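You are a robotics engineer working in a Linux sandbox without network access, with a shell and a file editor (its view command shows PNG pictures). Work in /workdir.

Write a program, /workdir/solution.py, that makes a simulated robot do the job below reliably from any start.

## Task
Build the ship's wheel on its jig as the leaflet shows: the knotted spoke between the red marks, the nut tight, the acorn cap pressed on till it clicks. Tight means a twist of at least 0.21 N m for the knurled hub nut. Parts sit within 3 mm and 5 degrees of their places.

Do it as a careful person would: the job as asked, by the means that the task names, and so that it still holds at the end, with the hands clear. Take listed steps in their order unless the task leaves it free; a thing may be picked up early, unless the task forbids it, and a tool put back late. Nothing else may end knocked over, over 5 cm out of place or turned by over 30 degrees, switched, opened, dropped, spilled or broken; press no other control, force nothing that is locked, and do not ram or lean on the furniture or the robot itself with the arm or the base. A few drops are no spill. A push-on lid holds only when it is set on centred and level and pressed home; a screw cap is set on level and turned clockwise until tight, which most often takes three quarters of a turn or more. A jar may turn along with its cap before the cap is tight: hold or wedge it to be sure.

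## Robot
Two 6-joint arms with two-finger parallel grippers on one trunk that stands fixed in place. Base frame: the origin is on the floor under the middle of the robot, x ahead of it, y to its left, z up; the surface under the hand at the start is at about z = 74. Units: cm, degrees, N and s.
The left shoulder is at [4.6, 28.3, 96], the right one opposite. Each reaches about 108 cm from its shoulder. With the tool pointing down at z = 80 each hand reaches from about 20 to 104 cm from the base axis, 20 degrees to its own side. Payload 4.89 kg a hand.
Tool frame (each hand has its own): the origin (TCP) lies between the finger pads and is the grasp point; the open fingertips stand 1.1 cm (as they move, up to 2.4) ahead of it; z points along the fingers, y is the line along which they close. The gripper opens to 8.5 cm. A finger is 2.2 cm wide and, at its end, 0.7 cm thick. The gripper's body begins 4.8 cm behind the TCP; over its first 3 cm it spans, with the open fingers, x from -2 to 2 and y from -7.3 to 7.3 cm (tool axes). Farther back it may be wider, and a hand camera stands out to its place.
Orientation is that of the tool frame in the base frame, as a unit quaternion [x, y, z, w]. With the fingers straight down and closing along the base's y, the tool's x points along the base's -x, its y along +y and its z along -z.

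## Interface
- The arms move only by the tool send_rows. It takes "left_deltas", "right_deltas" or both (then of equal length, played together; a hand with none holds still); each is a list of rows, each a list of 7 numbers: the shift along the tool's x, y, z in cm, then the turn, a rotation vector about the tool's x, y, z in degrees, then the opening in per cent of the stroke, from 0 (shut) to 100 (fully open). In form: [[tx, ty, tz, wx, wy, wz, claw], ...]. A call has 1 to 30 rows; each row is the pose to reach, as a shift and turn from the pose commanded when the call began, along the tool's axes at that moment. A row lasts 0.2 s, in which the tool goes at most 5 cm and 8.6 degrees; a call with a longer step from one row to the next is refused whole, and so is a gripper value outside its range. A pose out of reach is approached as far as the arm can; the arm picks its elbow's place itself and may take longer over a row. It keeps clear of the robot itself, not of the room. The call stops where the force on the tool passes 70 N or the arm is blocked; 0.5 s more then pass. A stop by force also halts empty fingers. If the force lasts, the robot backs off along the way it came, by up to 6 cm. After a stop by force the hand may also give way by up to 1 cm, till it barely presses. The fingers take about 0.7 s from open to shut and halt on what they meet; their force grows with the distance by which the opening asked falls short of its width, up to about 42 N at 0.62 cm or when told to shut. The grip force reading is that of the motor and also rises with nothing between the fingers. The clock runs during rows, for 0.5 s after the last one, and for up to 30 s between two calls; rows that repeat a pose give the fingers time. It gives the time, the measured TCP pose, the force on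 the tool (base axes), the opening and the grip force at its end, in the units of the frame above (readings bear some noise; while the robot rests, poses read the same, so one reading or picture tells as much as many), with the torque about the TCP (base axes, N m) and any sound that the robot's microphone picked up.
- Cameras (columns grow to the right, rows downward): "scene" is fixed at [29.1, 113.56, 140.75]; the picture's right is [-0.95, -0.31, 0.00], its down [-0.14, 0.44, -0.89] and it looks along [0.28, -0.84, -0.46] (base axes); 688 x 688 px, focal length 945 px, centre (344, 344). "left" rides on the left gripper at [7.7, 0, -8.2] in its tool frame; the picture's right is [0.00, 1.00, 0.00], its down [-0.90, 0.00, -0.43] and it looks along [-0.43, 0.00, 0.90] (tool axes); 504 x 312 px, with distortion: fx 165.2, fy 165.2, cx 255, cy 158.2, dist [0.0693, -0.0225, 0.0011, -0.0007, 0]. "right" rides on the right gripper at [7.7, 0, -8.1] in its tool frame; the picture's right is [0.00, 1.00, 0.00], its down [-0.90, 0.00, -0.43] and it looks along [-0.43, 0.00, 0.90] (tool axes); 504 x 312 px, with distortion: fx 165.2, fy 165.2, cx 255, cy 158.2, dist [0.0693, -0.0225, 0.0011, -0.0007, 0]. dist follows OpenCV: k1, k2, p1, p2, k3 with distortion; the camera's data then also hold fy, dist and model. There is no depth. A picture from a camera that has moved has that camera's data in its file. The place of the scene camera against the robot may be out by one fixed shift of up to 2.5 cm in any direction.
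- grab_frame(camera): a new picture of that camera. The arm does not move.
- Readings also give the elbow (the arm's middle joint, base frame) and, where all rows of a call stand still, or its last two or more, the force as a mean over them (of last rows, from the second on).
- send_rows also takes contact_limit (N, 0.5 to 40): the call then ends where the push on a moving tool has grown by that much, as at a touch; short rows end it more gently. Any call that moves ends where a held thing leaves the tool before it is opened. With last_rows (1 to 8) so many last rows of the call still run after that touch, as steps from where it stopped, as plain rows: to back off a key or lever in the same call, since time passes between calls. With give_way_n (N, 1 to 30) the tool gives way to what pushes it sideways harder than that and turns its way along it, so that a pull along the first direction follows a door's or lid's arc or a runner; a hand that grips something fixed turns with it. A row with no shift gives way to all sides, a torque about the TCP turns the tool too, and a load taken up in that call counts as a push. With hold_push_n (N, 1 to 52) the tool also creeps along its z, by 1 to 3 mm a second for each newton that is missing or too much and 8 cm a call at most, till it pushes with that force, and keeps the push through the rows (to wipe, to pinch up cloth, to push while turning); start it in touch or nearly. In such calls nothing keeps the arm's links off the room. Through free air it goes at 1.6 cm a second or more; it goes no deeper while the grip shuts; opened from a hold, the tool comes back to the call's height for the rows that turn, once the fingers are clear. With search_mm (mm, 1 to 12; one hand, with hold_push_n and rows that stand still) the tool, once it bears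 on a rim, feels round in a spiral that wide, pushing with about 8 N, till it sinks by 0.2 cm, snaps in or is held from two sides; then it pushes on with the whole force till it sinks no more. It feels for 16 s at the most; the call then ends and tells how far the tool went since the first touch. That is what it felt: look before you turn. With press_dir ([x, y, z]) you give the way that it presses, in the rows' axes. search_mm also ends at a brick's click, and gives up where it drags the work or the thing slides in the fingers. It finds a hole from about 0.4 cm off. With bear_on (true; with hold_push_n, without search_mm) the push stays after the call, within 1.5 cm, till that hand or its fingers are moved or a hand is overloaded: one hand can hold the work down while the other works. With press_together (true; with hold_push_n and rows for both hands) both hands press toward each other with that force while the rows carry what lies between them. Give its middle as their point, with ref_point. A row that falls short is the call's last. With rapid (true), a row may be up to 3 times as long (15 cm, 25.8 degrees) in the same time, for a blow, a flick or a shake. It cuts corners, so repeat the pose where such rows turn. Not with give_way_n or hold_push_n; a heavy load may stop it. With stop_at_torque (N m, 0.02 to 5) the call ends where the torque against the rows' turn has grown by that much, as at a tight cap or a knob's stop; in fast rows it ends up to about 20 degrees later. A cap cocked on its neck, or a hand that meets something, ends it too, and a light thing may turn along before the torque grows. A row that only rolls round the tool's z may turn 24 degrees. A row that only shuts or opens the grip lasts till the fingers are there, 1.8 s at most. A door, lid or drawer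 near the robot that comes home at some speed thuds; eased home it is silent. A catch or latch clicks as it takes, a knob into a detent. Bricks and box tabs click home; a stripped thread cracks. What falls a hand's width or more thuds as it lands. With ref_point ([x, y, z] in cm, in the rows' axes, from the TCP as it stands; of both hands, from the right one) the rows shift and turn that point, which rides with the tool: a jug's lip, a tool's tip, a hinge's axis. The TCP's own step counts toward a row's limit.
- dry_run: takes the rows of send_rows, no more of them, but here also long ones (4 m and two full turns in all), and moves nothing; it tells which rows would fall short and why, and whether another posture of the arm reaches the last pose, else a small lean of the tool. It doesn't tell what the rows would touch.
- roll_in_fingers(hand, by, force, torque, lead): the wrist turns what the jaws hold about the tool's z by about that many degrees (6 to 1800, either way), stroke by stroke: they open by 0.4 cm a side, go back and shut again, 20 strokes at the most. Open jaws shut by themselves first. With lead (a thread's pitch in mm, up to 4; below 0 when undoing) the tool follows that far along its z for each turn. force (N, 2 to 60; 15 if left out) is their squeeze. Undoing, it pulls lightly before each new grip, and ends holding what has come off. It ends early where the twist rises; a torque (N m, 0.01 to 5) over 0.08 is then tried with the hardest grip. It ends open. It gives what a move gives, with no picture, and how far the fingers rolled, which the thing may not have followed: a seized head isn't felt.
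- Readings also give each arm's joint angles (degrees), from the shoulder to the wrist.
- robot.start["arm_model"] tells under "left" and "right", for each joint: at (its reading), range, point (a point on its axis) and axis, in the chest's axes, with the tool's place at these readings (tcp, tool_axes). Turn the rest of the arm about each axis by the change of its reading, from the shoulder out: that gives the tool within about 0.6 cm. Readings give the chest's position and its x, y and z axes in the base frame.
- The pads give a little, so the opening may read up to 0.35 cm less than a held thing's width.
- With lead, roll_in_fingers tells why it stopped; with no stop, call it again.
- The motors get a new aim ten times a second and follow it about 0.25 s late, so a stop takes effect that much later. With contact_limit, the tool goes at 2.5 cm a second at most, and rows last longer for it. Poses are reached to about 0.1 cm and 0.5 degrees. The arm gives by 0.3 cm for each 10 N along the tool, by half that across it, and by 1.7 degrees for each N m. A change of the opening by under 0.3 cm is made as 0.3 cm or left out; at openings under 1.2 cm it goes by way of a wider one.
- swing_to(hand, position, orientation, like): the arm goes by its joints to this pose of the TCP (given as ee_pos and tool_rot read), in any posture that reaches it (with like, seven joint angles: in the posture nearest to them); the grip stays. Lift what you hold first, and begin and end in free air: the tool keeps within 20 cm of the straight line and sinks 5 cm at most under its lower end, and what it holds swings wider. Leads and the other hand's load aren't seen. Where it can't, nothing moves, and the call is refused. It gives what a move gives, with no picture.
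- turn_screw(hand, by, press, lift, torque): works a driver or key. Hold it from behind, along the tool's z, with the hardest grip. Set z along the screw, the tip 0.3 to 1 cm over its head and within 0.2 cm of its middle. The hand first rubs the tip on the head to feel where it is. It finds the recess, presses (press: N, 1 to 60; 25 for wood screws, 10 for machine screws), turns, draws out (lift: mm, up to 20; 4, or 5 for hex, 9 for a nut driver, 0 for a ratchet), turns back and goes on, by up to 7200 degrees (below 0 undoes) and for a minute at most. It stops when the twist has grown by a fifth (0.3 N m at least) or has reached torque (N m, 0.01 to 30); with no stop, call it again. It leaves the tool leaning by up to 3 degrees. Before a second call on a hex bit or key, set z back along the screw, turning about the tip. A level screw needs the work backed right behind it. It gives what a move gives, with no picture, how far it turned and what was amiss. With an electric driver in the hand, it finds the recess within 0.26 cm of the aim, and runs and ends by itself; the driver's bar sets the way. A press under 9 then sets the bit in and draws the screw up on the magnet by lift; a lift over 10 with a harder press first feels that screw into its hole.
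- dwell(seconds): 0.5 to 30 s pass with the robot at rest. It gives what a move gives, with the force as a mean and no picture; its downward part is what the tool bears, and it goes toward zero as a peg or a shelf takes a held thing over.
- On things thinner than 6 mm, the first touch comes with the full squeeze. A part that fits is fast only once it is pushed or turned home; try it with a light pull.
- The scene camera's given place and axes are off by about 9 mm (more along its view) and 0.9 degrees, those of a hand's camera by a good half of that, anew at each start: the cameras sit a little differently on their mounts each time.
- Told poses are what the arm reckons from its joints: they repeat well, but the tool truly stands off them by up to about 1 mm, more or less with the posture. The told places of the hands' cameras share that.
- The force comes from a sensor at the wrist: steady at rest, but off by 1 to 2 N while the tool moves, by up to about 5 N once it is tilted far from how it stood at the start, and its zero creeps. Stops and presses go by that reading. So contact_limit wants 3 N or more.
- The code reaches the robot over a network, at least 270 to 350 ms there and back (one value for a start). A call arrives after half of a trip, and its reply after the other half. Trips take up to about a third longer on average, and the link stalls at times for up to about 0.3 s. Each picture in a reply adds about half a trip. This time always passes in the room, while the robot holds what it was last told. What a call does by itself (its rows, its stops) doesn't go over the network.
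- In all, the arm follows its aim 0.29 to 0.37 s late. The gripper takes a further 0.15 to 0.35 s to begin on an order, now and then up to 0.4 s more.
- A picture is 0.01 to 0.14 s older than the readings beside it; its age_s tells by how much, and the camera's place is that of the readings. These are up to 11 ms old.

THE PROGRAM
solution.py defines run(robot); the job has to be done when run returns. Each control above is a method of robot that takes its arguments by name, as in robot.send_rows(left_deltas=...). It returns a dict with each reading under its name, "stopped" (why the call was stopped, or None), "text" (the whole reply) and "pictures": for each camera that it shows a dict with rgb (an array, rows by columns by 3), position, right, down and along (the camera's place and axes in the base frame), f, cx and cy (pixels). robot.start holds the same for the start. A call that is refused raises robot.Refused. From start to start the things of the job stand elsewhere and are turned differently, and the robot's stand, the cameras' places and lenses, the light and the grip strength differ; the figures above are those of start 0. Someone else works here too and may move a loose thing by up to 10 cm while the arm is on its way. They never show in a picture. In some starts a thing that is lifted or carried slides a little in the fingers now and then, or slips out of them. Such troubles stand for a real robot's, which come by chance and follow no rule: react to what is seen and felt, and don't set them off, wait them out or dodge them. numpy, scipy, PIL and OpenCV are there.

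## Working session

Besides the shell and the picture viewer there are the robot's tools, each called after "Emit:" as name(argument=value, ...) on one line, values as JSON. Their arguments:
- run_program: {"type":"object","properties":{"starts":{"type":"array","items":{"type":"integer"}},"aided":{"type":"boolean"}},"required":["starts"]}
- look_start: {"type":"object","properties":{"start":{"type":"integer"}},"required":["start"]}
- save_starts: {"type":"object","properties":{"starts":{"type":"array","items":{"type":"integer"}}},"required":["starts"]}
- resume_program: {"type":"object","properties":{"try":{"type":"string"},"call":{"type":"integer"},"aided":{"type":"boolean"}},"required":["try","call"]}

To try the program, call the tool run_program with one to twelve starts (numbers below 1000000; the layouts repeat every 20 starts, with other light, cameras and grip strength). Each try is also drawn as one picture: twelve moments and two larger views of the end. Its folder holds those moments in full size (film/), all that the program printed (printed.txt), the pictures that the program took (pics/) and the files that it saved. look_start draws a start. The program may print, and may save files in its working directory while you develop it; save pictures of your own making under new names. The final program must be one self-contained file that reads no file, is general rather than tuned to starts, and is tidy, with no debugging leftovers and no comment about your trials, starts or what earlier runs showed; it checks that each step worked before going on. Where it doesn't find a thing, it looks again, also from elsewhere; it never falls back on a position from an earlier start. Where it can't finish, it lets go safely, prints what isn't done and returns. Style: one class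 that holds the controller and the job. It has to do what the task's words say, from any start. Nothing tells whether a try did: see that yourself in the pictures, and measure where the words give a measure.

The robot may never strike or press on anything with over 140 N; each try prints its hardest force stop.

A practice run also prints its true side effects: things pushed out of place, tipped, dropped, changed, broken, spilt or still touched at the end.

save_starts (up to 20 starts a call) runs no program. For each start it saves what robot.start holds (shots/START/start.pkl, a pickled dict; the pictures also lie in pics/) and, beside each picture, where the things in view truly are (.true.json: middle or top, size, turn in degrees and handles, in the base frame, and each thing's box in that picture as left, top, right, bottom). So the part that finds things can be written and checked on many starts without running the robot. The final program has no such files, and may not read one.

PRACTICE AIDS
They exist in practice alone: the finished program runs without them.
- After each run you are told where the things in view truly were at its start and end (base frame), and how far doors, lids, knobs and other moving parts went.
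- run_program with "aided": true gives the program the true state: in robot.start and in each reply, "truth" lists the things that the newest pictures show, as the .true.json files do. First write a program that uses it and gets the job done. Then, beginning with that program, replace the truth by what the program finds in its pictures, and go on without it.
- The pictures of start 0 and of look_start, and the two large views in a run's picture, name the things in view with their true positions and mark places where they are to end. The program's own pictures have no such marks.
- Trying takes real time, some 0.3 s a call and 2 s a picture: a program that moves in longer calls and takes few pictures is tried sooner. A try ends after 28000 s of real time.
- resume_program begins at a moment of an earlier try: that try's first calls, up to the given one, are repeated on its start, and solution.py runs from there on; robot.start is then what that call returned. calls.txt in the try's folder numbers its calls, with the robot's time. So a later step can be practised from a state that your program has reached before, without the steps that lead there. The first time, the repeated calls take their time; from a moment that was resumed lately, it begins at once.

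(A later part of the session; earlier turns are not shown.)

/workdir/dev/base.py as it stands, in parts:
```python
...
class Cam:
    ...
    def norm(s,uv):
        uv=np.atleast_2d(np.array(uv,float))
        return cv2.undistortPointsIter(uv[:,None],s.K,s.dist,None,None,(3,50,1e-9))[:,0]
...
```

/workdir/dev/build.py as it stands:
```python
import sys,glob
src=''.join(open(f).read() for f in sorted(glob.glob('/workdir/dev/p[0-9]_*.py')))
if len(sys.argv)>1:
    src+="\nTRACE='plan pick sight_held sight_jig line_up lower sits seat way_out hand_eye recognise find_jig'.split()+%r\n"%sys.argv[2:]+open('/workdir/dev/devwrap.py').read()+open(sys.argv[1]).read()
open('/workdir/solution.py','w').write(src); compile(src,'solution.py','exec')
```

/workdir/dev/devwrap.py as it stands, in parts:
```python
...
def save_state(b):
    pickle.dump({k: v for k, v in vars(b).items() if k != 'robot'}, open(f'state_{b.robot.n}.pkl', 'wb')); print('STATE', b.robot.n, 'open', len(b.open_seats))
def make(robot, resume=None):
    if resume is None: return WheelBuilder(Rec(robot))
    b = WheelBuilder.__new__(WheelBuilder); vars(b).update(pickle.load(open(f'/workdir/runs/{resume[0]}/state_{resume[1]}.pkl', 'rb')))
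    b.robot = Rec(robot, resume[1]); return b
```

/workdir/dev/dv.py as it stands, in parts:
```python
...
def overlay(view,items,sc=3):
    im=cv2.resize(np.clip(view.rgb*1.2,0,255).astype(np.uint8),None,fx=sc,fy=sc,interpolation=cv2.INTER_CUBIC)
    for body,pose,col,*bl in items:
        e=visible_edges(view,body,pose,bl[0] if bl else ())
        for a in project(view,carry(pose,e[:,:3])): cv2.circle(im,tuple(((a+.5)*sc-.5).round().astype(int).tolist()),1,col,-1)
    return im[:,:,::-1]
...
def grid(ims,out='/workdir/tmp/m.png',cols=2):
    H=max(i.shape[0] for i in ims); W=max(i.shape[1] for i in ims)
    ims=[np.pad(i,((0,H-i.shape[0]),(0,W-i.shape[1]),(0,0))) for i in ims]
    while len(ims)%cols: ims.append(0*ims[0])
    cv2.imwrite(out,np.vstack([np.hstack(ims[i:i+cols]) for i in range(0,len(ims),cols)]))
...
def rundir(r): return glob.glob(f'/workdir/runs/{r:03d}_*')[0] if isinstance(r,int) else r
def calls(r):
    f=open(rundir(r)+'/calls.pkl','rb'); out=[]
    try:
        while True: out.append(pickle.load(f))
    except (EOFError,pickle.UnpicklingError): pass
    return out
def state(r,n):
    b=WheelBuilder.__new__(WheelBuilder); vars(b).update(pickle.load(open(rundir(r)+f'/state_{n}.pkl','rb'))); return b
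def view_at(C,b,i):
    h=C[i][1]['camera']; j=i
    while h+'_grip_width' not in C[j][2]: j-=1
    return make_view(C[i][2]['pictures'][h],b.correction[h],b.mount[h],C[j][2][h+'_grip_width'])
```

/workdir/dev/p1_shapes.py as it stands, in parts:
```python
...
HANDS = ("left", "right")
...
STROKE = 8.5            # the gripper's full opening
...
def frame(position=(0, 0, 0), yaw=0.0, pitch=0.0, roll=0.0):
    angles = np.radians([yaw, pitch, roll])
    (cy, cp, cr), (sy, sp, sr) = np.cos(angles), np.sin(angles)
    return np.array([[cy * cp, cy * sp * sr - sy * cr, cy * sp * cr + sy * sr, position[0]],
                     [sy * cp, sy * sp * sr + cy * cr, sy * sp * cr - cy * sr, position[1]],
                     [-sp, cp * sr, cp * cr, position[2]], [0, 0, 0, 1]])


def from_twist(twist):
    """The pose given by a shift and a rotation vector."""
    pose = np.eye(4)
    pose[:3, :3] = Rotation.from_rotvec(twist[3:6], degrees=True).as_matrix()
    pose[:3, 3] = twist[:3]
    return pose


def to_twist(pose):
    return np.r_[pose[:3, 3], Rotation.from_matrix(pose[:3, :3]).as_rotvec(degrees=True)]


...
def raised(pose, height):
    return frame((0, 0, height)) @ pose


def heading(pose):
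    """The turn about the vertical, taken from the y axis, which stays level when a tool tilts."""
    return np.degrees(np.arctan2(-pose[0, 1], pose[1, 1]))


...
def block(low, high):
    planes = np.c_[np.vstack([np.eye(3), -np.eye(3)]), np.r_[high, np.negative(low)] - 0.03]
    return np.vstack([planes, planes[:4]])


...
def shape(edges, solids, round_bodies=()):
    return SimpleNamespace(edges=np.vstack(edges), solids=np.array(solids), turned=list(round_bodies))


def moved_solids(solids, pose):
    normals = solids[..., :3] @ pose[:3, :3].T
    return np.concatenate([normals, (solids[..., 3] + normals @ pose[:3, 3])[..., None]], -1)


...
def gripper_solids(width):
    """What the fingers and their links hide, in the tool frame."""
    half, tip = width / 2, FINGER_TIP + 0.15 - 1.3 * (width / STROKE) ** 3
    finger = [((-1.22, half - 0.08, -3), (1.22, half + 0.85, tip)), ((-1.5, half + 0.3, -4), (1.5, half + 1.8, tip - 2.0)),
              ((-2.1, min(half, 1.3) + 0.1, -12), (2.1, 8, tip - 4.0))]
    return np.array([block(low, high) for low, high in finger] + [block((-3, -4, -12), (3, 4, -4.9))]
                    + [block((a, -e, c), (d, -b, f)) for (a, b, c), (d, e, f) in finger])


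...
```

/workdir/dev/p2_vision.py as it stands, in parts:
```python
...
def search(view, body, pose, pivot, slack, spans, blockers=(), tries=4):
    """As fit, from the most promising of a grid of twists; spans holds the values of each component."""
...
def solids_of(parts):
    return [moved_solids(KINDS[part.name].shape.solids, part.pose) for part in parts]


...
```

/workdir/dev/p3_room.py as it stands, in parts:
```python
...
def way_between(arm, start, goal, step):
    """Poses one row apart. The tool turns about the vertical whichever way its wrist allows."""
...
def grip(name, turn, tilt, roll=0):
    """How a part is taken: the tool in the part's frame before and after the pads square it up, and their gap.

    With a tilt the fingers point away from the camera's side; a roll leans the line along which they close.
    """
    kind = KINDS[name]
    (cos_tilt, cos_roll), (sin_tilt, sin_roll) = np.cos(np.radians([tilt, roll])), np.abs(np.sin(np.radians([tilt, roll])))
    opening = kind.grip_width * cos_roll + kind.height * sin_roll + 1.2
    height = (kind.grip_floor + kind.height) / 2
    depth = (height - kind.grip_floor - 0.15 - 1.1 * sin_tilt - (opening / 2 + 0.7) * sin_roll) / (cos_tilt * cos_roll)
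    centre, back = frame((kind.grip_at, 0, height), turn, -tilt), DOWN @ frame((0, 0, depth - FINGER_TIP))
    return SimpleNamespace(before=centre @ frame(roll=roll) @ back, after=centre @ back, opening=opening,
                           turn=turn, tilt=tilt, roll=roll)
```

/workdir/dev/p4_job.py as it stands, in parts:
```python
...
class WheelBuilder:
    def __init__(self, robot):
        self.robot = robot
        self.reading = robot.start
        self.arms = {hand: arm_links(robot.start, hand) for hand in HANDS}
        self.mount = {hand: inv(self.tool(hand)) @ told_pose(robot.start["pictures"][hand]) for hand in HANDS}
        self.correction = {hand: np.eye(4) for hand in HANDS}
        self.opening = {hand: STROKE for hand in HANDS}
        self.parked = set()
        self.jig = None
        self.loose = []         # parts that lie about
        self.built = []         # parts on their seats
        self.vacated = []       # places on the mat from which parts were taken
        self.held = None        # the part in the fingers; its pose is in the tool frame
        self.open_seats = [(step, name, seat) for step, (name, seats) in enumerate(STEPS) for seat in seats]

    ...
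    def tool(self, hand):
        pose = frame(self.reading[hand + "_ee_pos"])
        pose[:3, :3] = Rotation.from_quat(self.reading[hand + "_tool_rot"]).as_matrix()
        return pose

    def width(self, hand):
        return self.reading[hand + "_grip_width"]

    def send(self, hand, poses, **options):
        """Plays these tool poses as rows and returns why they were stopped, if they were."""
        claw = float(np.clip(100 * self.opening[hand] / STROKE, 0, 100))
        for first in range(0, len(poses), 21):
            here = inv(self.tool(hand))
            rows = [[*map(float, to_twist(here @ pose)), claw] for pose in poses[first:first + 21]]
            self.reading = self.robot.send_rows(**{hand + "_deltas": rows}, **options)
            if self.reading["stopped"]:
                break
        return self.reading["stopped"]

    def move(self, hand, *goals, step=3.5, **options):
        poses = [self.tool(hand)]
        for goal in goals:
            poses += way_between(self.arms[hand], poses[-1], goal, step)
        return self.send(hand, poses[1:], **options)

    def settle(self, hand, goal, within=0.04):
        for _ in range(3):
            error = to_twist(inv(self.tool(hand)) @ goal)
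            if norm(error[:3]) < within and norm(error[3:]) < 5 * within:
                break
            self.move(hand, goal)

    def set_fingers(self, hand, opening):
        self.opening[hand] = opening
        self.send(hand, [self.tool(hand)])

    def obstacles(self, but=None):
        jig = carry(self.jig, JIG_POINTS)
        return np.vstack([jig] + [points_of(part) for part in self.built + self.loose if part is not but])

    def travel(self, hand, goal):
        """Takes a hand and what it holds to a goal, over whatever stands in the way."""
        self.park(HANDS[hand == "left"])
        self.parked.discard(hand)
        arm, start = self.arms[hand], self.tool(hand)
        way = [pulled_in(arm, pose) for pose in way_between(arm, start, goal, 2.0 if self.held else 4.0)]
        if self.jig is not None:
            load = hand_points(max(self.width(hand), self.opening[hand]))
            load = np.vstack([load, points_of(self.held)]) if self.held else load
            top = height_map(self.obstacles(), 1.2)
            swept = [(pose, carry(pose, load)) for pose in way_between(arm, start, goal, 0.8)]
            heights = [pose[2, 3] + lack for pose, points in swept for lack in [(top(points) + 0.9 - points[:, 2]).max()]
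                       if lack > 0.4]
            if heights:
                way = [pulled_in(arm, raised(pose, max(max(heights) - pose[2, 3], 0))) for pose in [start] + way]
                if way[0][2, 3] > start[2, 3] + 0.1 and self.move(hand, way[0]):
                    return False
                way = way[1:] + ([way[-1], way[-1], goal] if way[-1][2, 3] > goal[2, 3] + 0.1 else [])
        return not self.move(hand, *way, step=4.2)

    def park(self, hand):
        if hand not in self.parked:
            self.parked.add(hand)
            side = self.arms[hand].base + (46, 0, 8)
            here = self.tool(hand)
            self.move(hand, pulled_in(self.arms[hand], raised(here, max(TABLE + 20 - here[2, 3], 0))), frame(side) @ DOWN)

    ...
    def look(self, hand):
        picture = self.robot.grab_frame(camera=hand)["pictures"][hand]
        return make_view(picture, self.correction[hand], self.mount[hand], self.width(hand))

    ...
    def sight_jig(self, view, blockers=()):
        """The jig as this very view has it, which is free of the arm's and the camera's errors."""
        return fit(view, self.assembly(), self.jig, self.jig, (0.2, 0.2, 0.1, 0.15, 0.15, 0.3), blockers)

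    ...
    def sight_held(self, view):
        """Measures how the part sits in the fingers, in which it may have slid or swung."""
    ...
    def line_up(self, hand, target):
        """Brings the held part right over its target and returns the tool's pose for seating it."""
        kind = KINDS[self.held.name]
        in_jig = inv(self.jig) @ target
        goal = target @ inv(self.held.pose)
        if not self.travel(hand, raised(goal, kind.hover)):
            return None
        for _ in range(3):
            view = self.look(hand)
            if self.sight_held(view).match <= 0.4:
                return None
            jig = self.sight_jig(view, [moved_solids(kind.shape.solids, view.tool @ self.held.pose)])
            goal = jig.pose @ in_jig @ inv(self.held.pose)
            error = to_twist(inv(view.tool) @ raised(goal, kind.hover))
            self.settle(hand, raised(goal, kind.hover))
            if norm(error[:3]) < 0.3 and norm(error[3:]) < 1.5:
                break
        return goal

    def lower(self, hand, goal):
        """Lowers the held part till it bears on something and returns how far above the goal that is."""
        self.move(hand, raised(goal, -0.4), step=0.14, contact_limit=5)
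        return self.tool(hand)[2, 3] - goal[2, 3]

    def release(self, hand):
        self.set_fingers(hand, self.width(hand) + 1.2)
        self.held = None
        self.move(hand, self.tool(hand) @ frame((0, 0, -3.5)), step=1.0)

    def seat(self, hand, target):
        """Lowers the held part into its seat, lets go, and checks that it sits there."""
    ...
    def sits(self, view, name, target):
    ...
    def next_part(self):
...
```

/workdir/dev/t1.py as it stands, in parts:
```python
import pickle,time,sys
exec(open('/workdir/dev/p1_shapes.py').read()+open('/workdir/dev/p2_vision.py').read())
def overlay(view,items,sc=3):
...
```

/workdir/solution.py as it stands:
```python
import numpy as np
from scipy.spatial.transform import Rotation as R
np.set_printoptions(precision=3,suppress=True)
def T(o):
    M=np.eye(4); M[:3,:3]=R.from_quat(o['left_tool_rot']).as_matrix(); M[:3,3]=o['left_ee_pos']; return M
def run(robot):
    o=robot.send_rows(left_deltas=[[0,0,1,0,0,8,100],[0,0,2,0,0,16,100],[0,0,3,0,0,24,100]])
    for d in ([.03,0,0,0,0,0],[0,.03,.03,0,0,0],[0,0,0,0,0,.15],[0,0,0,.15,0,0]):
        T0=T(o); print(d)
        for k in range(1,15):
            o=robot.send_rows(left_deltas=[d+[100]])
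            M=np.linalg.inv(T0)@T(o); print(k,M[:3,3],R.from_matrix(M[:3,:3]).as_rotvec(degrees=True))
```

View /workdir/tmp/m.png

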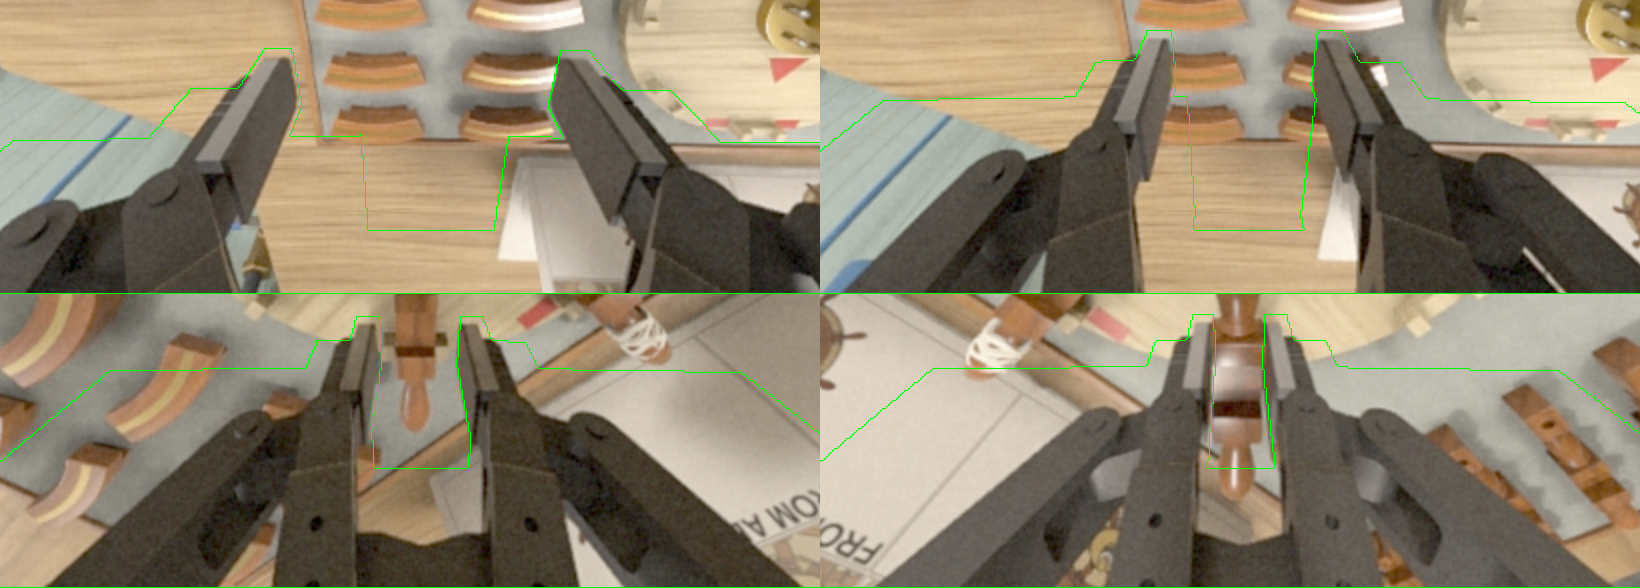

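```bash
cd /workdir/dev; python3 - <<'EOF'
s=open('p1_shapes.py').read()
s=s.replace('''    finger = [((-1.22, half - 0.08, -3), (1.22, half + 0.85, tip)), ((-1.5, half + 0.3, -4), (1.5, half + 1.8, tip - 2.0)),
              ((-2.1, min(half, 1.3) + 0.1, -12), (2.1, 8, tip - 4.0))]
    return np.array([block(low, high) for low, high in finger] + [block((-3, -4, -12), (3, 4, -4.9))]''','''    finger = [((-1.2, half - 0.08, -3), (1.2, half + 0.85, tip)), ((-1.3, half + 0.3, -4), (1.3, half + 1.6, tip - 2.0)),
              ((-1.5, min(half, 0.5 * half + 0.6), -12), (1.5, 8, tip - 4.3))]
    return np.array([block(low, high) for low, high in finger] + [block((-1.9, -4, -12), (1.9, 4, -4.9))]''')
open('p1_shapes.py','w').write(s)
s=open('p3_room.py').read()
s=s.replace("kind.height * sin_roll + 1.2","kind.height * sin_roll + 1.0")
open('p3_room.py','w').write(s)
s=open('p4_job.py').read()
s=s.replace('''        self.opening = {hand: STROKE for hand in HANDS}
''','''        self.aim = {hand: self.tool(hand) for hand in HANDS}
        self.opening = {hand: STROKE for hand in HANDS}
''')
i=s.index('    def send('); j=s.index('    def obstacles')
s=s[:i]+'''    def send(self, hand, poses, **options):
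        """Plays these tool poses as rows and returns why they were stopped, if they were."""
        claw = float(np.clip(100 * self.opening[hand] / STROKE, 0, 100))
        for first in range(0, len(poses), 21):
            batch = poses[first:first + 21]
            rows = [[*map(float, to_twist(inv(self.aim[hand]) @ pose)), claw] for pose in batch]
            self.reading = self.robot.send_rows(**{hand + "_deltas": rows}, **options)
            # The arm ends each call a little off its aim, mostly by chance, so only a share of that is believed.
            miss = to_twist(inv(batch[-1]) @ self.tool(hand))
            astray = self.reading["stopped"] or norm(miss[:3]) > 0.4 or norm(miss[3:]) > 2 or "hold_push_n" in options
            self.aim[hand] = batch[-1] @ from_twist(miss if astray else 0.3 * miss)
            if self.reading["stopped"]:
                break
        return self.reading["stopped"]

    def move(self, hand, *goals, step=3.5, **options):
        poses = [self.aim[hand]]
        for goal in goals:
            poses += way_between(self.arms[hand], poses[-1], goal, step)
        return self.send(hand, poses[1:], **options)

    def set_fingers(self, hand, opening):
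        self.opening[hand] = opening
        self.send(hand, [self.aim[hand]])

'''+s[j:]
s=s.replace("arm, start = self.arms[hand], self.tool(hand)","arm, start = self.arms[hand], self.aim[hand]")
s=s.replace('''            self.settle(hand, raised(goal, kind.hover))
''','''            self.move(hand, raised(goal, kind.hover))
''')
s=s.replace('''        self.move(hand, raised(goal, -0.4), step=0.14, contact_limit=5)
        return self.tool(hand)[2, 3] - goal[2, 3]
''','''        self.move(hand, raised(goal, -0.5), step=0.16, contact_limit=9)
        if self.tool(hand)[2, 3] > goal[2, 3] + 0.3:
            down = [float(x) for x in -self.aim[hand][2, :3]]
            self.send(hand, [self.aim[hand]] * 5, hold_push_n=10, search_mm=2.5, press_dir=down)
        return self.tool(hand)[2, 3] - goal[2, 3]
''')
s=s.replace("self.set_fingers(hand, self.width(hand) + 1.2)","self.set_fingers(hand, self.width(hand) + 1.0)")
s=s.replace("self.move(hand, self.tool(hand) @ frame((0, 0, -3.5)), step=1.0)","self.move(hand, self.aim[hand] @ frame((0, 0, -3.5)), step=1.0)")
s=s.replace('''        here = self.tool(hand)
        way = [raised''','''        here = self.aim[hand]
        way = [raised''')
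open('p4_job.py','w').write(s)
EOF
cat > e2.py <<'EOF'
def run(robot):
    b = make(robot, ('004_start0',119)); b.aim={h:b.tool(h) for h in HANDS}
    while b.open_seats[0][1]!='nut':
        b.next_part(); save_state(b)
EOF
python3 build.py e2.py; grep -c . ../runs/004_start0/calls.txt; tail -3 ../runs/004_start0/calls.txt | cut -c1-200
```

```text
119
117 262.8 s send_rows
118 264.6 s send_rows
119 264.9 s grab_frame
```

Emit:
resume_program(try="004_start0", call=119, aided=true)

```text
start 0: the program crashed; ended at 494 s after 100 calls; force stops 0; side effects: none; picture: runs/006_start0/film.png
truly, at the start (base frame, cm): knotted king spoke middle [58.0, -25.0, 76.1], turned -90.0 degrees; turned wheel spoke middle [55.8, 35.2, 76.1], turned 90.0 degrees; turned wheel spoke middle [60.7, 35.0, 76.1], turned 90.0 degrees; turned wheel spoke middle [65.6, 35.4, 76.1], turned 90.0 degrees; turned wheel spoke middle [70.5, 35.2, 76.1], turned 90.0 degrees; turned wheel spoke middle [75.4, 35.0, 76.1], turned 90.0 degrees; turned wheel spoke middle [80.3, 35.4, 76.1], turned 90.0 degrees; turned wheel spoke middle [85.2, 35.2, 76.1], turned 90.0 degrees; curved rim piece middle [83.7, -16.5, 76.3], turned 0.0 degrees; curved rim piece middle [83.7, -28.5, 76.3], turned 0.0 degrees; curved rim piece middle [77.5, -16.5, 76.3], turned 0.0 degrees; curved rim piece middle [77.5, -28.5, 76.3], turned 0.0 degrees; curved rim piece middle [71.3, -16.5, 76.3], turned 0.0 degrees; curved rim piece middle [71.3, -28.5, 76.3], turned 0.0 degrees; curved rim piece middle [65.1, -16.5, 76.3], turned 0.0 degrees; curved rim piece middle [65.1, -28.5, 76.3], turned 0.0 degrees
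truly, at the end (base frame, cm): knotted king spoke middle [80.5, 5.0, 78.3], turned 0.0 degrees; turned wheel spoke middle [77.5, -2.0, 78.3], turned -45.0 degrees; turned wheel spoke middle [77.5, 11.9, 78.3], turned 45.0 degrees; turned wheel spoke middle [70.5, 14.8, 78.3], turned 90.0 degrees; turned wheel spoke middle [63.5, -2.0, 78.3], turned -135.0 degrees; turned wheel spoke middle [70.5, -4.9, 78.3], turned -90.0 degrees; turned wheel spoke middle [63.5, 12.0, 78.3], turned 135.0 degrees; turned wheel spoke middle [60.6, 5.0, 78.3], turned 180.0 degrees; curved rim piece middle [83.8, -16.5, 76.3], turned 0.0 degrees; curved rim piece middle [66.5, 14.4, 78.5], turned 112.0 degrees; curved rim piece middle [77.6, -16.5, 76.3], turned 0.0 degrees; curved rim piece middle [71.4, -16.5, 76.3], turned 0.0 degrees; curved rim piece middle [71.4, -28.5, 76.3], turned 0.0 degrees; curved rim piece middle [65.2, -16.5, 76.3], turned 0.0 degrees; curved rim piece middle [65.2, -28.5, 76.3], turned 0.0 degrees; brass hub plate middle [58.5, 20.8, 75.9], turned -90.0 degrees
ct_limit': 8} [84.03, -28.71, 77.76] F [0.3, 0.2, 0.3] M [-0.05, 0.04, 0.0] w 3.49 0.2 q7 89.9 t 468.2  
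  #208 send_rows r n=1  [83.98, -28.6, 77.74] F [0.3, 0.4, 0.1] M [-0.06, 0.05, 0.0] w 2.56 42.0 q7 90.0 t 469.9  
way_out() -> [0. 0. 0.]
  #209 send_rows r n=5  [84.01, -28.66, 80.74] F [0.5, 0.5, -0.7] M [-0.09, 0.06, -0.02] w 2.56 41.7 q7 90.0 t 471.9  
pick(right) -> True 22s
  #210 send_rows r n=2  [84.08, -28.66, 86.59] F [0.5, 0.6, -0.6] M [-0.09, 0.05, -0.01] w 2.56 42.2 q7 90.0 t 473.3  
  #211 send_rows r n=21  [68.85, 9.21, 86.4] F [0.7, -0.2, -0.3] M [0.02, 0.08, -0.01] w 2.56 41.6 q7 21.6 t 478.5  
  #212 send_rows r n=6  [66.64, 14.64, 82.5] F [0.9, 0.5, -0.6] M [-0.09, 0.11, -0.01] w 2.56 41.5 q7 11.6 t 480.7  
  #213 grab_frame
sight_held() -> {pose=[70.52 4.82 80.01 y112.3 l0.4] match=0.60 count=81}
sight_jig() -> {pose=[70.48 4.88 76.62 y-0.2 l0.2] match=0.60 count=738}
  #214 send_rows r n=1  [66.62, 14.71, 82.6] F [0.5, 0.7, -0.3] M [-0.11, 0.05, 0.02] w 2.56 41.6 q7 11.6 t 482.6  
line_up(right) -> [66.57 14.70 79.98 y22.1 l0.3] 14s
  #215 send_rows r n=20 {'contact_limit': 9} [66.61, 14.72, 80.62] F [0.4, 0.5, 0.6] M [-0.07, 0.05, 0.01] w 2.56 41.9 q7 11.6 t 487.0 stopped in row 17 (right hand): the force on the tool changed by as mu 
  #216 send_rows r n=5 {'hold_push_n': 10, 'search_mm': 2.5, 'press_dir': [0.001147318268690725, -0.0058927707936419, 0.9999819792942102]} [66.48, 14.66, 79.93] F [0.8, 0.7, 1.1] M [-0.1, 0.15, -0.01] w 2.56 41.7 q7 12.1 t 490.0 stopped in row 5 (right hand): it sank and bears again, or is held fro ['the right tool went since the first touch: [-0.11, -0.08, -0.64]']
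lower(right) -> -0.05 28s
  #217 send_rows r n=1  [66.48, 14.66, 79.93] F [1.2, 0.4, 0.0] M [-0.06, 0.15, -0.01] w 3.56 0.0 q7 12.1 t 491.6  
  #218 send_rows r n=4  [66.53, 14.68, 83.4] F [0.8, 0.5, -0.2] M [-0.09, 0.11, -0.02] w 3.56 0.1 q7 12.0 t 493.4  
  #219 grab_frame
sight_jig() -> {pose=[70.50 4.87 76.62 y-0.2 l0.1] match=0.65 count=839}
sits(rim piece) -> False
seat(right) -> False 50s
Traceback (most recent call last):
  File "solution.py", line 1164, in run
    b.next_part(); save_state(b)
    ~~~~~~~~~~~^^
  File "solution.py", line 1105, in next_part
    raise RuntimeError("not seated")
RuntimeError: not seated
```

```bash
cd /workdir/dev; grep -E "^(plan|sight_held|lower|sits|way_out)|search_mm" ../runs/006_start0/printed.txt | cut -c1-150 | sed 's/part=.*//'; cat > t7.py <<'EOF'
from dv import *
C=calls(6); st=sorted(int(f.split('_')[-1][:-4]) for f in glob.glob(rundir(6)+'/state_*')); b=state(6,st[-1])
ims=[]
name='rim piece'; target=b.jig@frame((0,0,SEAT),112.5)
v=view_at(C,b,213-119); b.held=SimpleNamespace(name=name,pose=inv(grip(name,270,0).after)); f=b.sight_held(v); print(f.match)
ims.append(overlay(v,[(KINDS[name].shape,f.pose,(0,255,0))],4)[250:1100,600:1450])
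v=view_at(C,b,100); print(b.sits(v,name,target)); p=b.built[-1]; print(p.match,p.count,to_twist(inv(target@frame(KINDS[name].middle))@p.pose@frame(KINDS[name].middle)))
ims.append(overlay(v,[(KINDS[name].shape,p.pose,(0,255,0),solids_of(b.built[:-1]))],4)[250:1100,600:1450])
grid(ims)
for p in b.built[:-1]:
    T=inv(b.jig)@p.pose; a=45*round(heading(T)/45); m=frame(KINDS['spoke'].middle); print(a,to_twist(inv(frame((0,0,SEAT),a)@m)@T@m),round(p.match,2))
EOF
rm ../tmp/m.png; python3 t7.py
```

```text
plan() -> {cost=1.87 hand=left hold={opening=3.00 turn=0 tilt=0 roll=0} spin=0 
way_out() -> [0. 0. 0.]
sight_held() -> {pose=[70.46 4.86 79.42 y89.8 l0.3] match=0.74 count=106}
  #131 send_rows l n=5 {'hold_push_n': 10, 'search_mm': 2.5, 'press_dir': [-4.00119235532102e-06, 0.0028288429952125728, 0.9999959988076446]} [70.49, 
lower(left) -> -0.08 96s
sits(spoke) -> True
plan() -> {cost=1.94 hand=left hold={opening=3.00 turn=0 tilt=0 roll=0} spin=0 
way_out() -> [0. 0. 0.]
sight_held() -> {pose=[70.70 4.66 79.43 y-90.0 l0.3] match=0.73 count=106}
  #147 send_rows l n=5 {'hold_push_n': 10, 'search_mm': 2.5, 'press_dir': [-0.005665609032965353, 0.0056496044876745, 0.9999679909094181]} [70.51, -4.
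lower(left) -> -0.01 28s
sits(spoke) -> True
plan() -> {cost=1.99 hand=left hold={opening=3.00 turn=0 tilt=0 roll=0} spin=0 
way_out() -> [0. 0. 0.]
sight_held() -> {pose=[70.48 4.80 79.57 y-135.2 l0.6] match=0.76 count=106}
  #165 send_rows l n=5 {'hold_push_n': 10, 'search_mm': 2.5, 'press_dir': [0.008152605904390351, 0.0012337890220772238, 0.9999660058130049]} [63.96, -
lower(left) -> -0.00 35s
sits(spoke) -> True
plan() -> {cost=2.32 hand=left hold={opening=3.00 turn=0 tilt=0 roll=0} spin=0 
way_out() -> [0. 0. 0.]
sight_held() -> {pose=[70.57 4.80 79.60 y134.7 l0.5] match=0.77 count=105}
  #182 send_rows l n=5 {'hold_push_n': 10, 'search_mm': 2.5, 'press_dir': [0.007829663324477076, 0.003269859396045969, 0.9999640015479326]} [63.87, 11
lower(left) -> 0.00 25s
sits(spoke) -> True
plan() -> {cost=2.44 hand=left hold={opening=3.00 turn=0 tilt=0 roll=0} spin=0 
way_out() -> [0. 0. 0.]
sight_held() -> {pose=[70.62 4.65 79.59 y179.7 l0.7] match=0.68 count=106}
  #198 send_rows l n=5 {'hold_push_n': 10, 'search_mm': 2.5, 'press_dir': [0.003991916169760465, 0.0020159576648890293, 0.9999900002099942]} [61.19, 5
lower(left) -> 0.01 37s
sits(spoke) -> True
plan() -> {cost=1.96 hand=right hold={opening=3.40 turn=270 tilt=0 roll=0} spin=0 
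way_out() -> [0. 0. 0.]
sight_held() -> {pose=[70.52 4.82 80.01 y112.3 l0.4] match=0.60 count=81}
  #216 send_rows r n=5 {'hold_push_n': 10, 'search_mm': 2.5, 'press_dir': [0.001147318268690725, -0.0058927707936419, 0.9999819792942102]} [66.48, 14.
lower(right) -> -0.05 28s
sits(rim piece) -> False
0.5966187715530396
False
0.6752565503120422 91 [ 0.   -0.02 -0.26 -1.25 -0.61 -0.22]
0 [-0.02 -0.   -0.03  0.3   0.04 -0.45] 0.73
-45 [ 0.01  0.05 -0.06  0.33 -0.83 -0.12] 0.89
45 [-0.   -0.   -0.05 -0.09 -0.15 -0.04] 0.87
90 [-0.02  0.01 -0.1  -0.33 -0.58 -0.12] 0.86
-90 [ 0.01  0.   -0.06  0.18 -0.72  0.39] 0.87
-135 [-0.03 -0.02  0.01  0.24 -0.05 -0.33] 0.9
135 [ 0.01  0.02 -0.06  0.04 -0.52  0.16] 0.85
-180 [-0.01  0.   -0.03 -0.19 -0.25  0.03] 0.87
```

View /workdir/tmp/m.png

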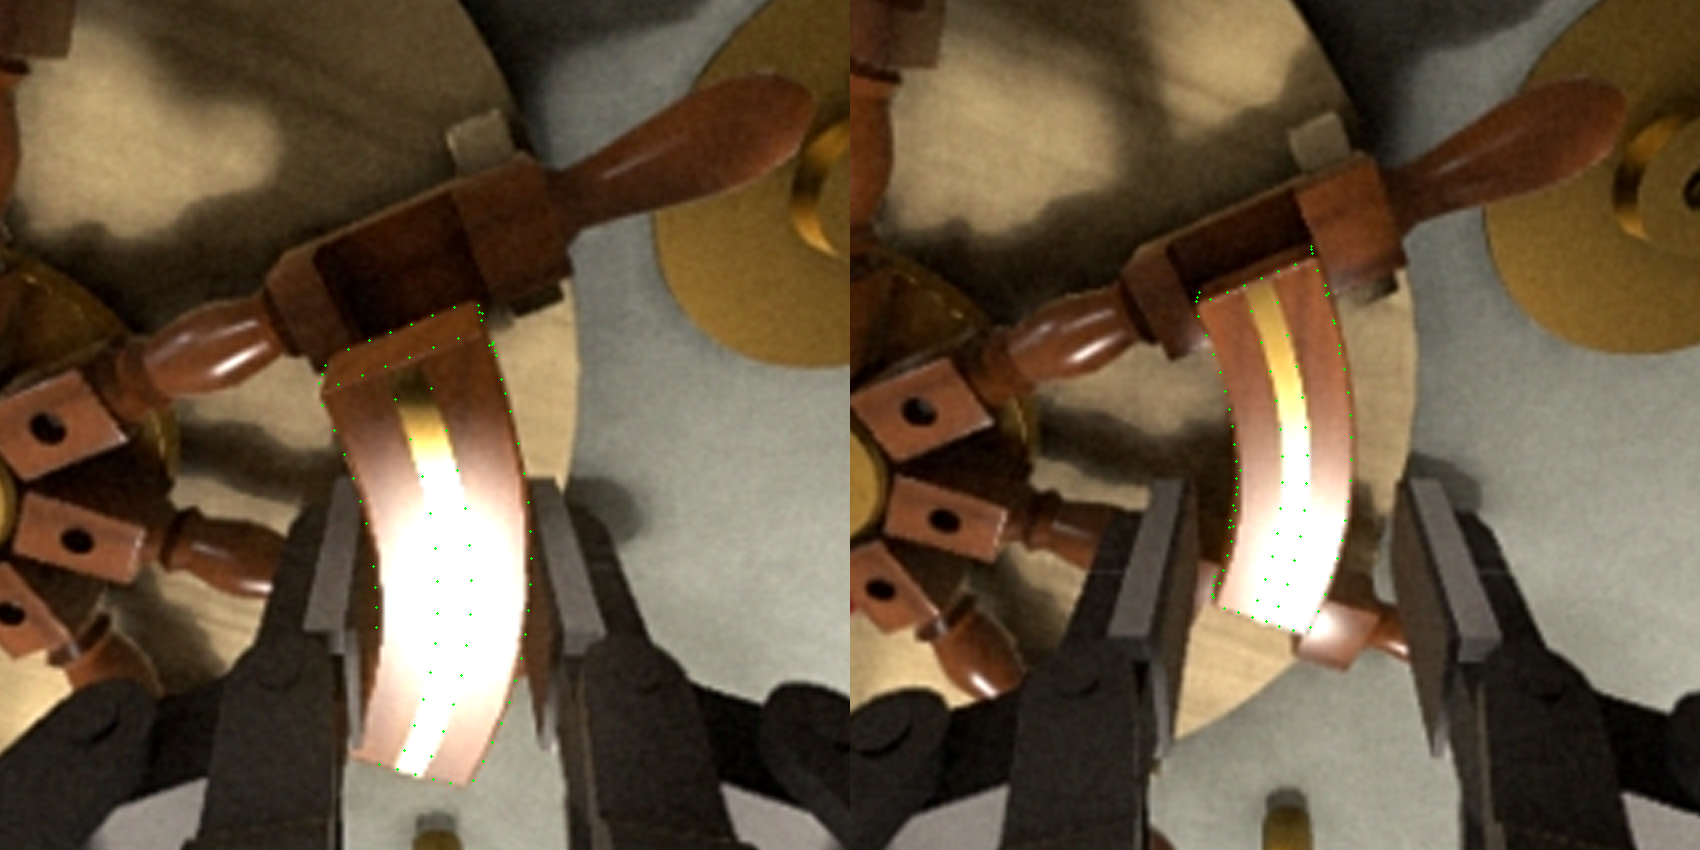

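```bash
cd /workdir/dev; cat > t8.py <<'EOF'
from dv import *
import re
r=int(sys.argv[1]); L=open(rundir(r)+'/printed.txt').read().split('\n')
for i,l in enumerate(L):
    if l.startswith('line_up') and 'None' not in l:
        g=[float(x) for x in re.findall(r'-?\d+\.\d+',l)[:4]]; R=frame(yaw=g[3])[:3,:3]
        P=lambda s: (np.array(eval(re.search(r'\[[-\d.]+, [-\d.]+, [-\d.]+\] F',s).group()[:-2]))-g[:3])@R
        print(round(g[3]),'hover',P(L[i-1]),'stop',P(L[i+1]),*(('search',P(L[i+2])) if 'search' in L[i+2] else ()))
EOF
python3 t8.py 6; grep -A2 "^line_up" ../runs/006_start0/printed.txt | head -3 | cut -c1-420
```

```text
90 hover [0.06 0.01 2.11] stop [ 0.11 -0.08  0.67] search [ 0.02 -0.05 -0.08]
-90 hover [-0.03 -0.01  2.01] stop [-0.07 -0.06  0.57] search [-0.09 -0.16 -0.01]
-135 hover [ 0.05 -0.01  2.12] stop [ 0.01 -0.04  0.81] search [-0.16 -0.22  0.  ]
135 hover [-0.06 -0.06  2.12] stop [-0.01 -0.07  1.24] search [ 0.06 -0.11  0.  ]
-180 hover [-0.07 -0.04  2.08] stop [-0.   -0.04  0.83] search [-0.02 -0.17  0.01]
22 hover [ 0.05 -0.01  2.62] stop [0.04 0.   0.64] search [-0.1  -0.   -0.05]
line_up(left) -> [70.44 14.22 79.88 y90.1 l0.2] 11s
  #130 send_rows l n=17 {'contact_limit': 9} [70.52, 14.33, 80.55] F [0.3, 0.0, -0.2] M [0.01, 0.04, 0.03] w 2.02 41.5 q7 102.4 t 286.7 stopped in row 14 (left hand): the force on the tool changed by as muc 
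  #131 send_rows l n=5 {'hold_push_n': 10, 'search_mm': 2.5, 'press_dir': [-4.00119235532102e-06, 0.0028288429952125728, 0.9999959988076446]} [70.49, 14.24, 79.8] F [2.2, -0.2, 3.4] M [0.16, 0.02, -0.06] w 2.02 42.1 q7 102.7 t 304.3  ['the left tool went since the first touch: [0.01, -0.07, -0.58]']
```

```bash
cd /workdir; head -3 runs/006_start0/calls.txt; tail -2 runs/006_start0/calls.txt; grep -B1 "search_mm" runs/006_start0/printed.txt | sed "s/'press_dir[^}]*}//; s/w 2.*q7//" | cut -c1-260; ls runs/006_start0
```

```text
1 2.3 s send_rows
2 4.5 s send_rows
3 4.8 s grab_frame
218 493.4 s send_rows
219 493.8 s grab_frame
  #130 send_rows l n=17 {'contact_limit': 9} [70.52, 14.33, 80.55] F [0.3, 0.0, -0.2] M [0.01, 0.04, 0.03]  102.4 t 286.7 stopped in row 14 (left hand): the force on the tool changed by as muc 
  #131 send_rows l n=5 {'hold_push_n': 10, 'search_mm': 2.5,  [70.49, 14.24, 79.8] F [2.2, -0.2, 3.4] M [0.16, 0.02, -0.06]  102.7 t 304.3  ['the left tool went since the first touch: [0.01, -0.07, -0.58]']
--
  #146 send_rows l n=17 {'contact_limit': 9} [70.61, -4.34, 80.39] F [-1.6, 0.7, -0.7] M [-0.03, 0.1, 0.13]  -63.8 t 333.8 stopped in row 13 (left hand): the force on the tool changed by as muc 
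  #147 send_rows l n=5 {'hold_push_n': 10, 'search_mm': 2.5,  [70.51, -4.32, 79.81] F [0.9, 0.0, 0.5] M [0.04, 0.05, 0.0]  -64.0 t 337.2 stopped in row 5 (left hand): it sank and bears again, or is held from ['the left tool went since the first touch: [-0.11, 
--
  #164 send_rows l n=17 {'contact_limit': 9} [63.96, -1.72, 80.68] F [-0.5, 0.4, 0.2] M [0.03, -0.03, 0.06]  -108.5 t 373.3 stopped in row 13 (left hand): the force on the tool changed by as muc 
  #165 send_rows l n=5 {'hold_push_n': 10, 'search_mm': 2.5,  [63.96, -1.47, 79.87] F [-0.3, 0.0, 1.2] M [-0.08, 0.0, 0.03]  -110.6 t 377.6 stopped in row 5 (left hand): it sank and bears again, or is held from ['the left tool went since the first touch: [0.01
--
  #181 send_rows l n=17 {'contact_limit': 9} [63.9, 11.54, 81.16] F [0.3, -0.1, -0.1] M [0.01, 0.04, 0.02]  151.4 t 409.9 stopped in row 10 (left hand): the force on the tool changed by as muc 
  #182 send_rows l n=5 {'hold_push_n': 10, 'search_mm': 2.5,  [63.87, 11.62, 79.92] F [0.4, 0.2, 1.2] M [0.04, 0.04, 0.01]  151.3 t 414.0 stopped in row 5 (left hand): it sank and bears again, or is held from ['the left tool went since the first touch: [-0.03,
--
  #197 send_rows l n=17 {'contact_limit': 9} [61.17, 4.89, 80.79] F [0.0, 0.5, 0.3] M [0.07, 0.08, 0.08]  -157.2 t 444.5 stopped in row 13 (left hand): the force on the tool changed by as muc 
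  #198 send_rows l n=5 {'hold_push_n': 10, 'search_mm': 2.5,  [61.19, 5.02, 79.97] F [0.3, 0.0, 0.9] M [0.03, 0.1, 0.02]  -158.2 t 448.5 stopped in row 5 (left hand): it sank and bears again, or is held from ['the left tool went since the first touch: [0.04, 0
--
  #215 send_rows r n=20 {'contact_limit': 9} [66.61, 14.72, 80.62] F [0.4, 0.5, 0.6] M [-0.07, 0.05, 0.01]  11.6 t 487.0 stopped in row 17 (right hand): the force on the tool changed by as mu 
  #216 send_rows r n=5 {'hold_push_n': 10, 'search_mm': 2.5,  [66.48, 14.66, 79.93] F [0.8, 0.7, 1.1] M [-0.1, 0.15, -0.01]  12.1 t 490.0 stopped in row 5 (right hand): it sank and bears again, or is held fro ['the right tool went since the first touch: [-0.11
calls.pkl
calls.txt
film
film.png
pics
printed.txt
solution.py
state_134.pkl
state_150.pkl
state_168.pkl
state_185.pkl
state_201.pkl
```

```bash
cd /workdir/dev; cat > e3.py <<'EOF'
def run(robot):
    b = make(robot, ('006_start0',150)); b.reading=robot.start; h='left'; b.aim[h]=b.tool(h)
    b.held=SimpleNamespace(name='spoke',pose=inv(grip('spoke',0,0).after)); seat=frame((0,0,SEAT),-135); m=frame((3.4,0,0))
    T0=b.tool(h)
    for d in (0,.5,.8,1.0,1.2,1.4,1.5,1.6,1.7,1.9,2.1,2.3):
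        b.move(h,raised(T0,-d)); b.aim[h]=raised(T0,-d)
        v=b.look(h); f=b.sight_held(v); j=b.sight_jig(v,[moved_solids(KINDS['spoke'].shape.solids,f.pose)])
        R=frame(yaw=-135)[:3,:3]
        print('D',d,'hole',to_twist(inv(j.pose@seat@m)@f.pose@m),'inhand',to_twist(grip('spoke',0,0).after@b.held.pose@m),'F',np.array(b.reading['left_ft_force'])@R,'M',np.array(b.reading['left_moment'])@R,'tool',to_twist(inv(T0)@v.tool))
        if abs(b.reading['left_ft_force'][2])>25: break
EOF
python3 build.py e3.py
```

```text
(no output)
```

Emit:
resume_program(try="006_start0", call=163, aided=true)

```text
start 0: the program ran to its end; ended at 392 s after 24 calls; force stops 0; side effects: none; picture: runs/007_start0/film.png
truly, at the start (base frame, cm): knotted king spoke middle [58.0, -25.0, 76.1], turned -90.0 degrees; turned wheel spoke middle [55.8, 35.2, 76.1], turned 90.0 degrees; turned wheel spoke middle [60.7, 35.0, 76.1], turned 90.0 degrees; turned wheel spoke middle [65.6, 35.4, 76.1], turned 90.0 degrees; turned wheel spoke middle [70.5, 35.2, 76.1], turned 90.0 degrees; turned wheel spoke middle [75.4, 35.0, 76.1], turned 90.0 degrees; turned wheel spoke middle [80.3, 35.4, 76.1], turned 90.0 degrees; turned wheel spoke middle [85.2, 35.2, 76.1], turned 90.0 degrees; curved rim piece middle [83.7, -16.5, 76.3], turned 0.0 degrees; curved rim piece middle [83.7, -28.5, 76.3], turned 0.0 degrees; curved rim piece middle [77.5, -16.5, 76.3], turned 0.0 degrees; curved rim piece middle [77.5, -28.5, 76.3], turned 0.0 degrees; curved rim piece middle [71.3, -16.5, 76.3], turned 0.0 degrees; curved rim piece middle [71.3, -28.5, 76.3], turned 0.0 degrees; curved rim piece middle [65.1, -16.5, 76.3], turned 0.0 degrees; curved rim piece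 middle [65.1, -28.5, 76.3], turned 0.0 degrees
truly, at the end (base frame, cm): knotted king spoke middle [80.5, 5.0, 78.3], turned 0.0 degrees; turned wheel spoke middle [77.5, -2.0, 78.3], turned -45.0 degrees; turned wheel spoke middle [77.5, 11.9, 78.3], turned 45.0 degrees; turned wheel spoke middle [70.5, 14.8, 78.3], turned 90.0 degrees; turned wheel spoke middle [63.6, -2.0, 78.3], turned -135.0 degrees; turned wheel spoke middle [70.5, -4.9, 78.3], turned -90.0 degrees; turned wheel spoke middle [80.3, 35.4, 76.1], turned 90.0 degrees; turned wheel spoke middle [85.2, 35.2, 76.1], turned 90.0 degrees; curved rim piece middle [83.8, -16.5, 76.3], turned 0.0 degrees; curved rim piece middle [83.7, -28.5, 76.3], turned 0.0 degrees; curved rim piece middle [77.6, -16.5, 76.3], turned 0.0 degrees; curved rim piece middle [77.5, -28.5, 76.3], turned 0.0 degrees; curved rim piece middle [71.4, -16.5, 76.3], turned 0.0 degrees; curved rim piece middle [71.3, -28.5, 76.3], turned 0.0 degrees; curved rim piece middle [65.2, -16.5, 76.3], turned 0.0 degrees; curved rim piece middle [65.1, -28.5, 76.3], turned 0.0 degrees
ount=465}
D 1.5 hole [-0.07  0.02  0.09 -0.14  0.71 -0.1 ] inhand [ 3.44 -0.26 -0.48 -0.06  1.4  -0.14] F [0.21 0.21 0.2 ] M [-0.03  0.03  0.03] tool [ 0.08  0.23  1.5  -0.05 -0.   -0.02]
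  #165 send_rows l n=1  [64.0, -1.78, 80.36] F [-0.1, -0.1, 0.2] M [0.0, -0.01, 0.02] w 2.99 0.1 q7 -108.9 t 384.4  
  #166 grab_frame
sight_held() -> {pose=[70.63 4.90 77.32 y-135.3 l0.5] match=0.78 count=121}
sight_jig() -> {pose=[70.57 4.89 76.46 y-0.1 l0.0] match=0.68 count=460}
D 1.6 hole [-0.06  0.03  0.03 -0.14  0.46 -0.15] inhand [ 3.46 -0.26 -0.44 -0.06  1.17 -0.19] F [ 0.14 -0.    0.2 ] M [0.01 0.01 0.02] tool [ 0.07  0.23  1.62 -0.07  0.   -0.02]
  #167 send_rows l n=1  [64.0, -1.77, 80.27] F [0.1, -0.5, 0.5] M [0.07, 0.01, 0.03] w 2.99 0.0 q7 -108.9 t 386.3  
  #168 grab_frame
sight_held() -> {pose=[70.62 4.91 77.36 y-135.2 l0.6] match=0.79 count=121}
sight_jig() -> {pose=[70.56 4.89 76.48 y-0.1 l0.0] match=0.68 count=459}
D 1.7 hole [-0.06  0.03  0.05 -0.17  0.59 -0.13] inhand [ 3.46 -0.26 -0.32 -0.09  1.29 -0.2 ] F [0.28 0.42 0.5 ] M [-0.06  0.04  0.03] tool [ 0.06  0.22  1.7  -0.05 -0.   -0.04]
  #169 send_rows l n=1  [64.01, -1.77, 80.08] F [-0.2, 0.2, 0.3] M [-0.02, -0.03, 0.03] w 2.99 0.1 q7 -108.9 t 388.1  
  #170 grab_frame
sight_held() -> {pose=[70.61 4.88 77.15 y-135.3 l0.3] match=0.79 count=121}
sight_jig() -> {pose=[70.57 4.90 76.46 y-0.1 l0.0] match=0.67 count=456}
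D 1.9 hole [-0.01  0.03 -0.09 -0.09 -0.28 -0.13] inhand [ 3.51 -0.25 -0.26 -0.03  0.45 -0.2 ] F [-0.   -0.28  0.3 ] M [0.04 0.01 0.03] tool [ 0.09  0.22  1.91 -0.07 -0.02 -0.02]
  #171 send_rows l n=1  [63.99, -1.74, 79.87] F [0.3, -0.1, 0.0] M [0.03, 0.04, 0.01] w 2.99 0.0 q7 -108.9 t 389.9  
  #172 grab_frame
sight_held() -> {pose=[70.59 4.88 77.09 y-135.3 l0.5] match=0.75 count=121}
sight_jig() -> {pose=[70.57 4.92 76.45 y-0.1 l0.1] match=0.66 count=443}
D 2.1 hole [ 0.01  0.03 -0.13 -0.05 -0.49 -0.16] inhand [ 3.53 -0.26 -0.1   0.01  0.23 -0.23] F [-0.14  0.28  0.  ] M [-0.05 -0.01  0.01] tool [ 0.1   0.22  2.13 -0.07  0.   -0.03]
  #173 send_rows l n=1  [63.99, -1.75, 79.66] F [0.0, -0.1, 0.1] M [0.01, -0.01, 0.02] w 2.99 0.0 q7 -108.9 t 391.7  
  #174 grab_frame
sight_held() -> {pose=[70.60 4.86 77.21 y-135.3 l0.2] match=0.78 count=119}
sight_jig() -> {pose=[70.56 4.88 76.48 y-0.1 l0.1] match=0.67 count=436}
D 2.3 hole [-0.02  0.03 -0.06 -0.06 -0.17 -0.14] inhand [ 3.51 -0.26  0.18  0.01  0.56 -0.22] F [0.07 0.07 0.1 ] M [0.   0.01 0.02] tool [ 0.07  0.24  2.31 -0.06 -0.01 -0.05]
```

```bash
cd /workdir; grep "^D" runs/007_start0/printed.txt
```

```text
D 0 hole [-0.15  0.22  2.85 -0.09  4.11  0.36] inhand [3.4 0.  0.  0.  0.  0. ] F [ 0.14 -0.14  0.2 ] M [0.01 0.01 0.03] tool [ 0.05  0.21 -0.03 -0.07 -0.02 -0.04]
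D 0.5 hole [ 0.56  0.2   2.37 -0.06  5.42  0.92] inhand [3.4 0.  0.  0.  0.  0. ] F [0.07 0.21 0.  ] M [-0.04  0.01  0.03] tool [ 0.07  0.22  0.51 -0.06 -0.01 -0.01]
D 0.8 hole [-0.19  0.12  1.43 -0.16  0.46 -0.15] inhand [3.4 0.  0.  0.  0.  0. ] F [0.   0.28 0.  ] M [-0.04  0.01  0.02] tool [ 0.03  0.2   0.84 -0.07 -0.01 -0.01]
D 1.0 hole [ 0.05  0.02  0.54 -0.17 -5.21  0.37] inhand [3.4 0.  0.  0.  0.  0. ] F [-0.07  0.07  0.2 ] M [-0.01 -0.02  0.02] tool [ 0.04  0.22  1.02 -0.05  0.   -0.01]
D 1.2 hole [ 0.09  0.02  0.18 -0.14 -4.56  0.13] inhand [ 3.6  -0.27 -0.69 -0.04 -3.83  0.09] F [ 0.14 -0.14  0.2 ] M [0.04 0.01 0.04] tool [ 0.04  0.21  1.2  -0.06 -0.02 -0.04]
D 1.4 hole [-0.07  0.02  0.08 -0.1   0.39 -0.1 ] inhand [ 3.45 -0.26 -0.59 -0.01  1.09 -0.14] F [0.   0.14 0.1 ] M [-0.01 -0.01  0.01] tool [ 0.06  0.23  1.41 -0.06  0.01 -0.03]
D 1.5 hole [-0.07  0.02  0.09 -0.14  0.71 -0.1 ] inhand [ 3.44 -0.26 -0.48 -0.06  1.4  -0.14] F [0.21 0.21 0.2 ] M [-0.03  0.03  0.03] tool [ 0.08  0.23  1.5  -0.05 -0.   -0.02]
D 1.6 hole [-0.06  0.03  0.03 -0.14  0.46 -0.15] inhand [ 3.46 -0.26 -0.44 -0.06  1.17 -0.19] F [ 0.14 -0.    0.2 ] M [0.01 0.01 0.02] tool [ 0.07  0.23  1.62 -0.07  0.   -0.02]
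D 1.7 hole [-0.06  0.03  0.05 -0.17  0.59 -0.13] inhand [ 3.46 -0.26 -0.32 -0.09  1.29 -0.2 ] F [0.28 0.42 0.5 ] M [-0.06  0.04  0.03] tool [ 0.06  0.22  1.7  -0.05 -0.   -0.04]
D 1.9 hole [-0.01  0.03 -0.09 -0.09 -0.28 -0.13] inhand [ 3.51 -0.25 -0.26 -0.03  0.45 -0.2 ] F [-0.   -0.28  0.3 ] M [0.04 0.01 0.03] tool [ 0.09  0.22  1.91 -0.07 -0.02 -0.02]
D 2.1 hole [ 0.01  0.03 -0.13 -0.05 -0.49 -0.16] inhand [ 3.53 -0.26 -0.1   0.01  0.23 -0.23] F [-0.14  0.28  0.  ] M [-0.05 -0.01  0.01] tool [ 0.1   0.22  2.13 -0.07  0.   -0.03]
D 2.3 hole [-0.02  0.03 -0.06 -0.06 -0.17 -0.14] inhand [ 3.51 -0.26  0.18  0.01  0.56 -0.22] F [0.07 0.07 0.1 ] M [0.   0.01 0.02] tool [ 0.07  0.24  2.31 -0.06 -0.01 -0.05]
```

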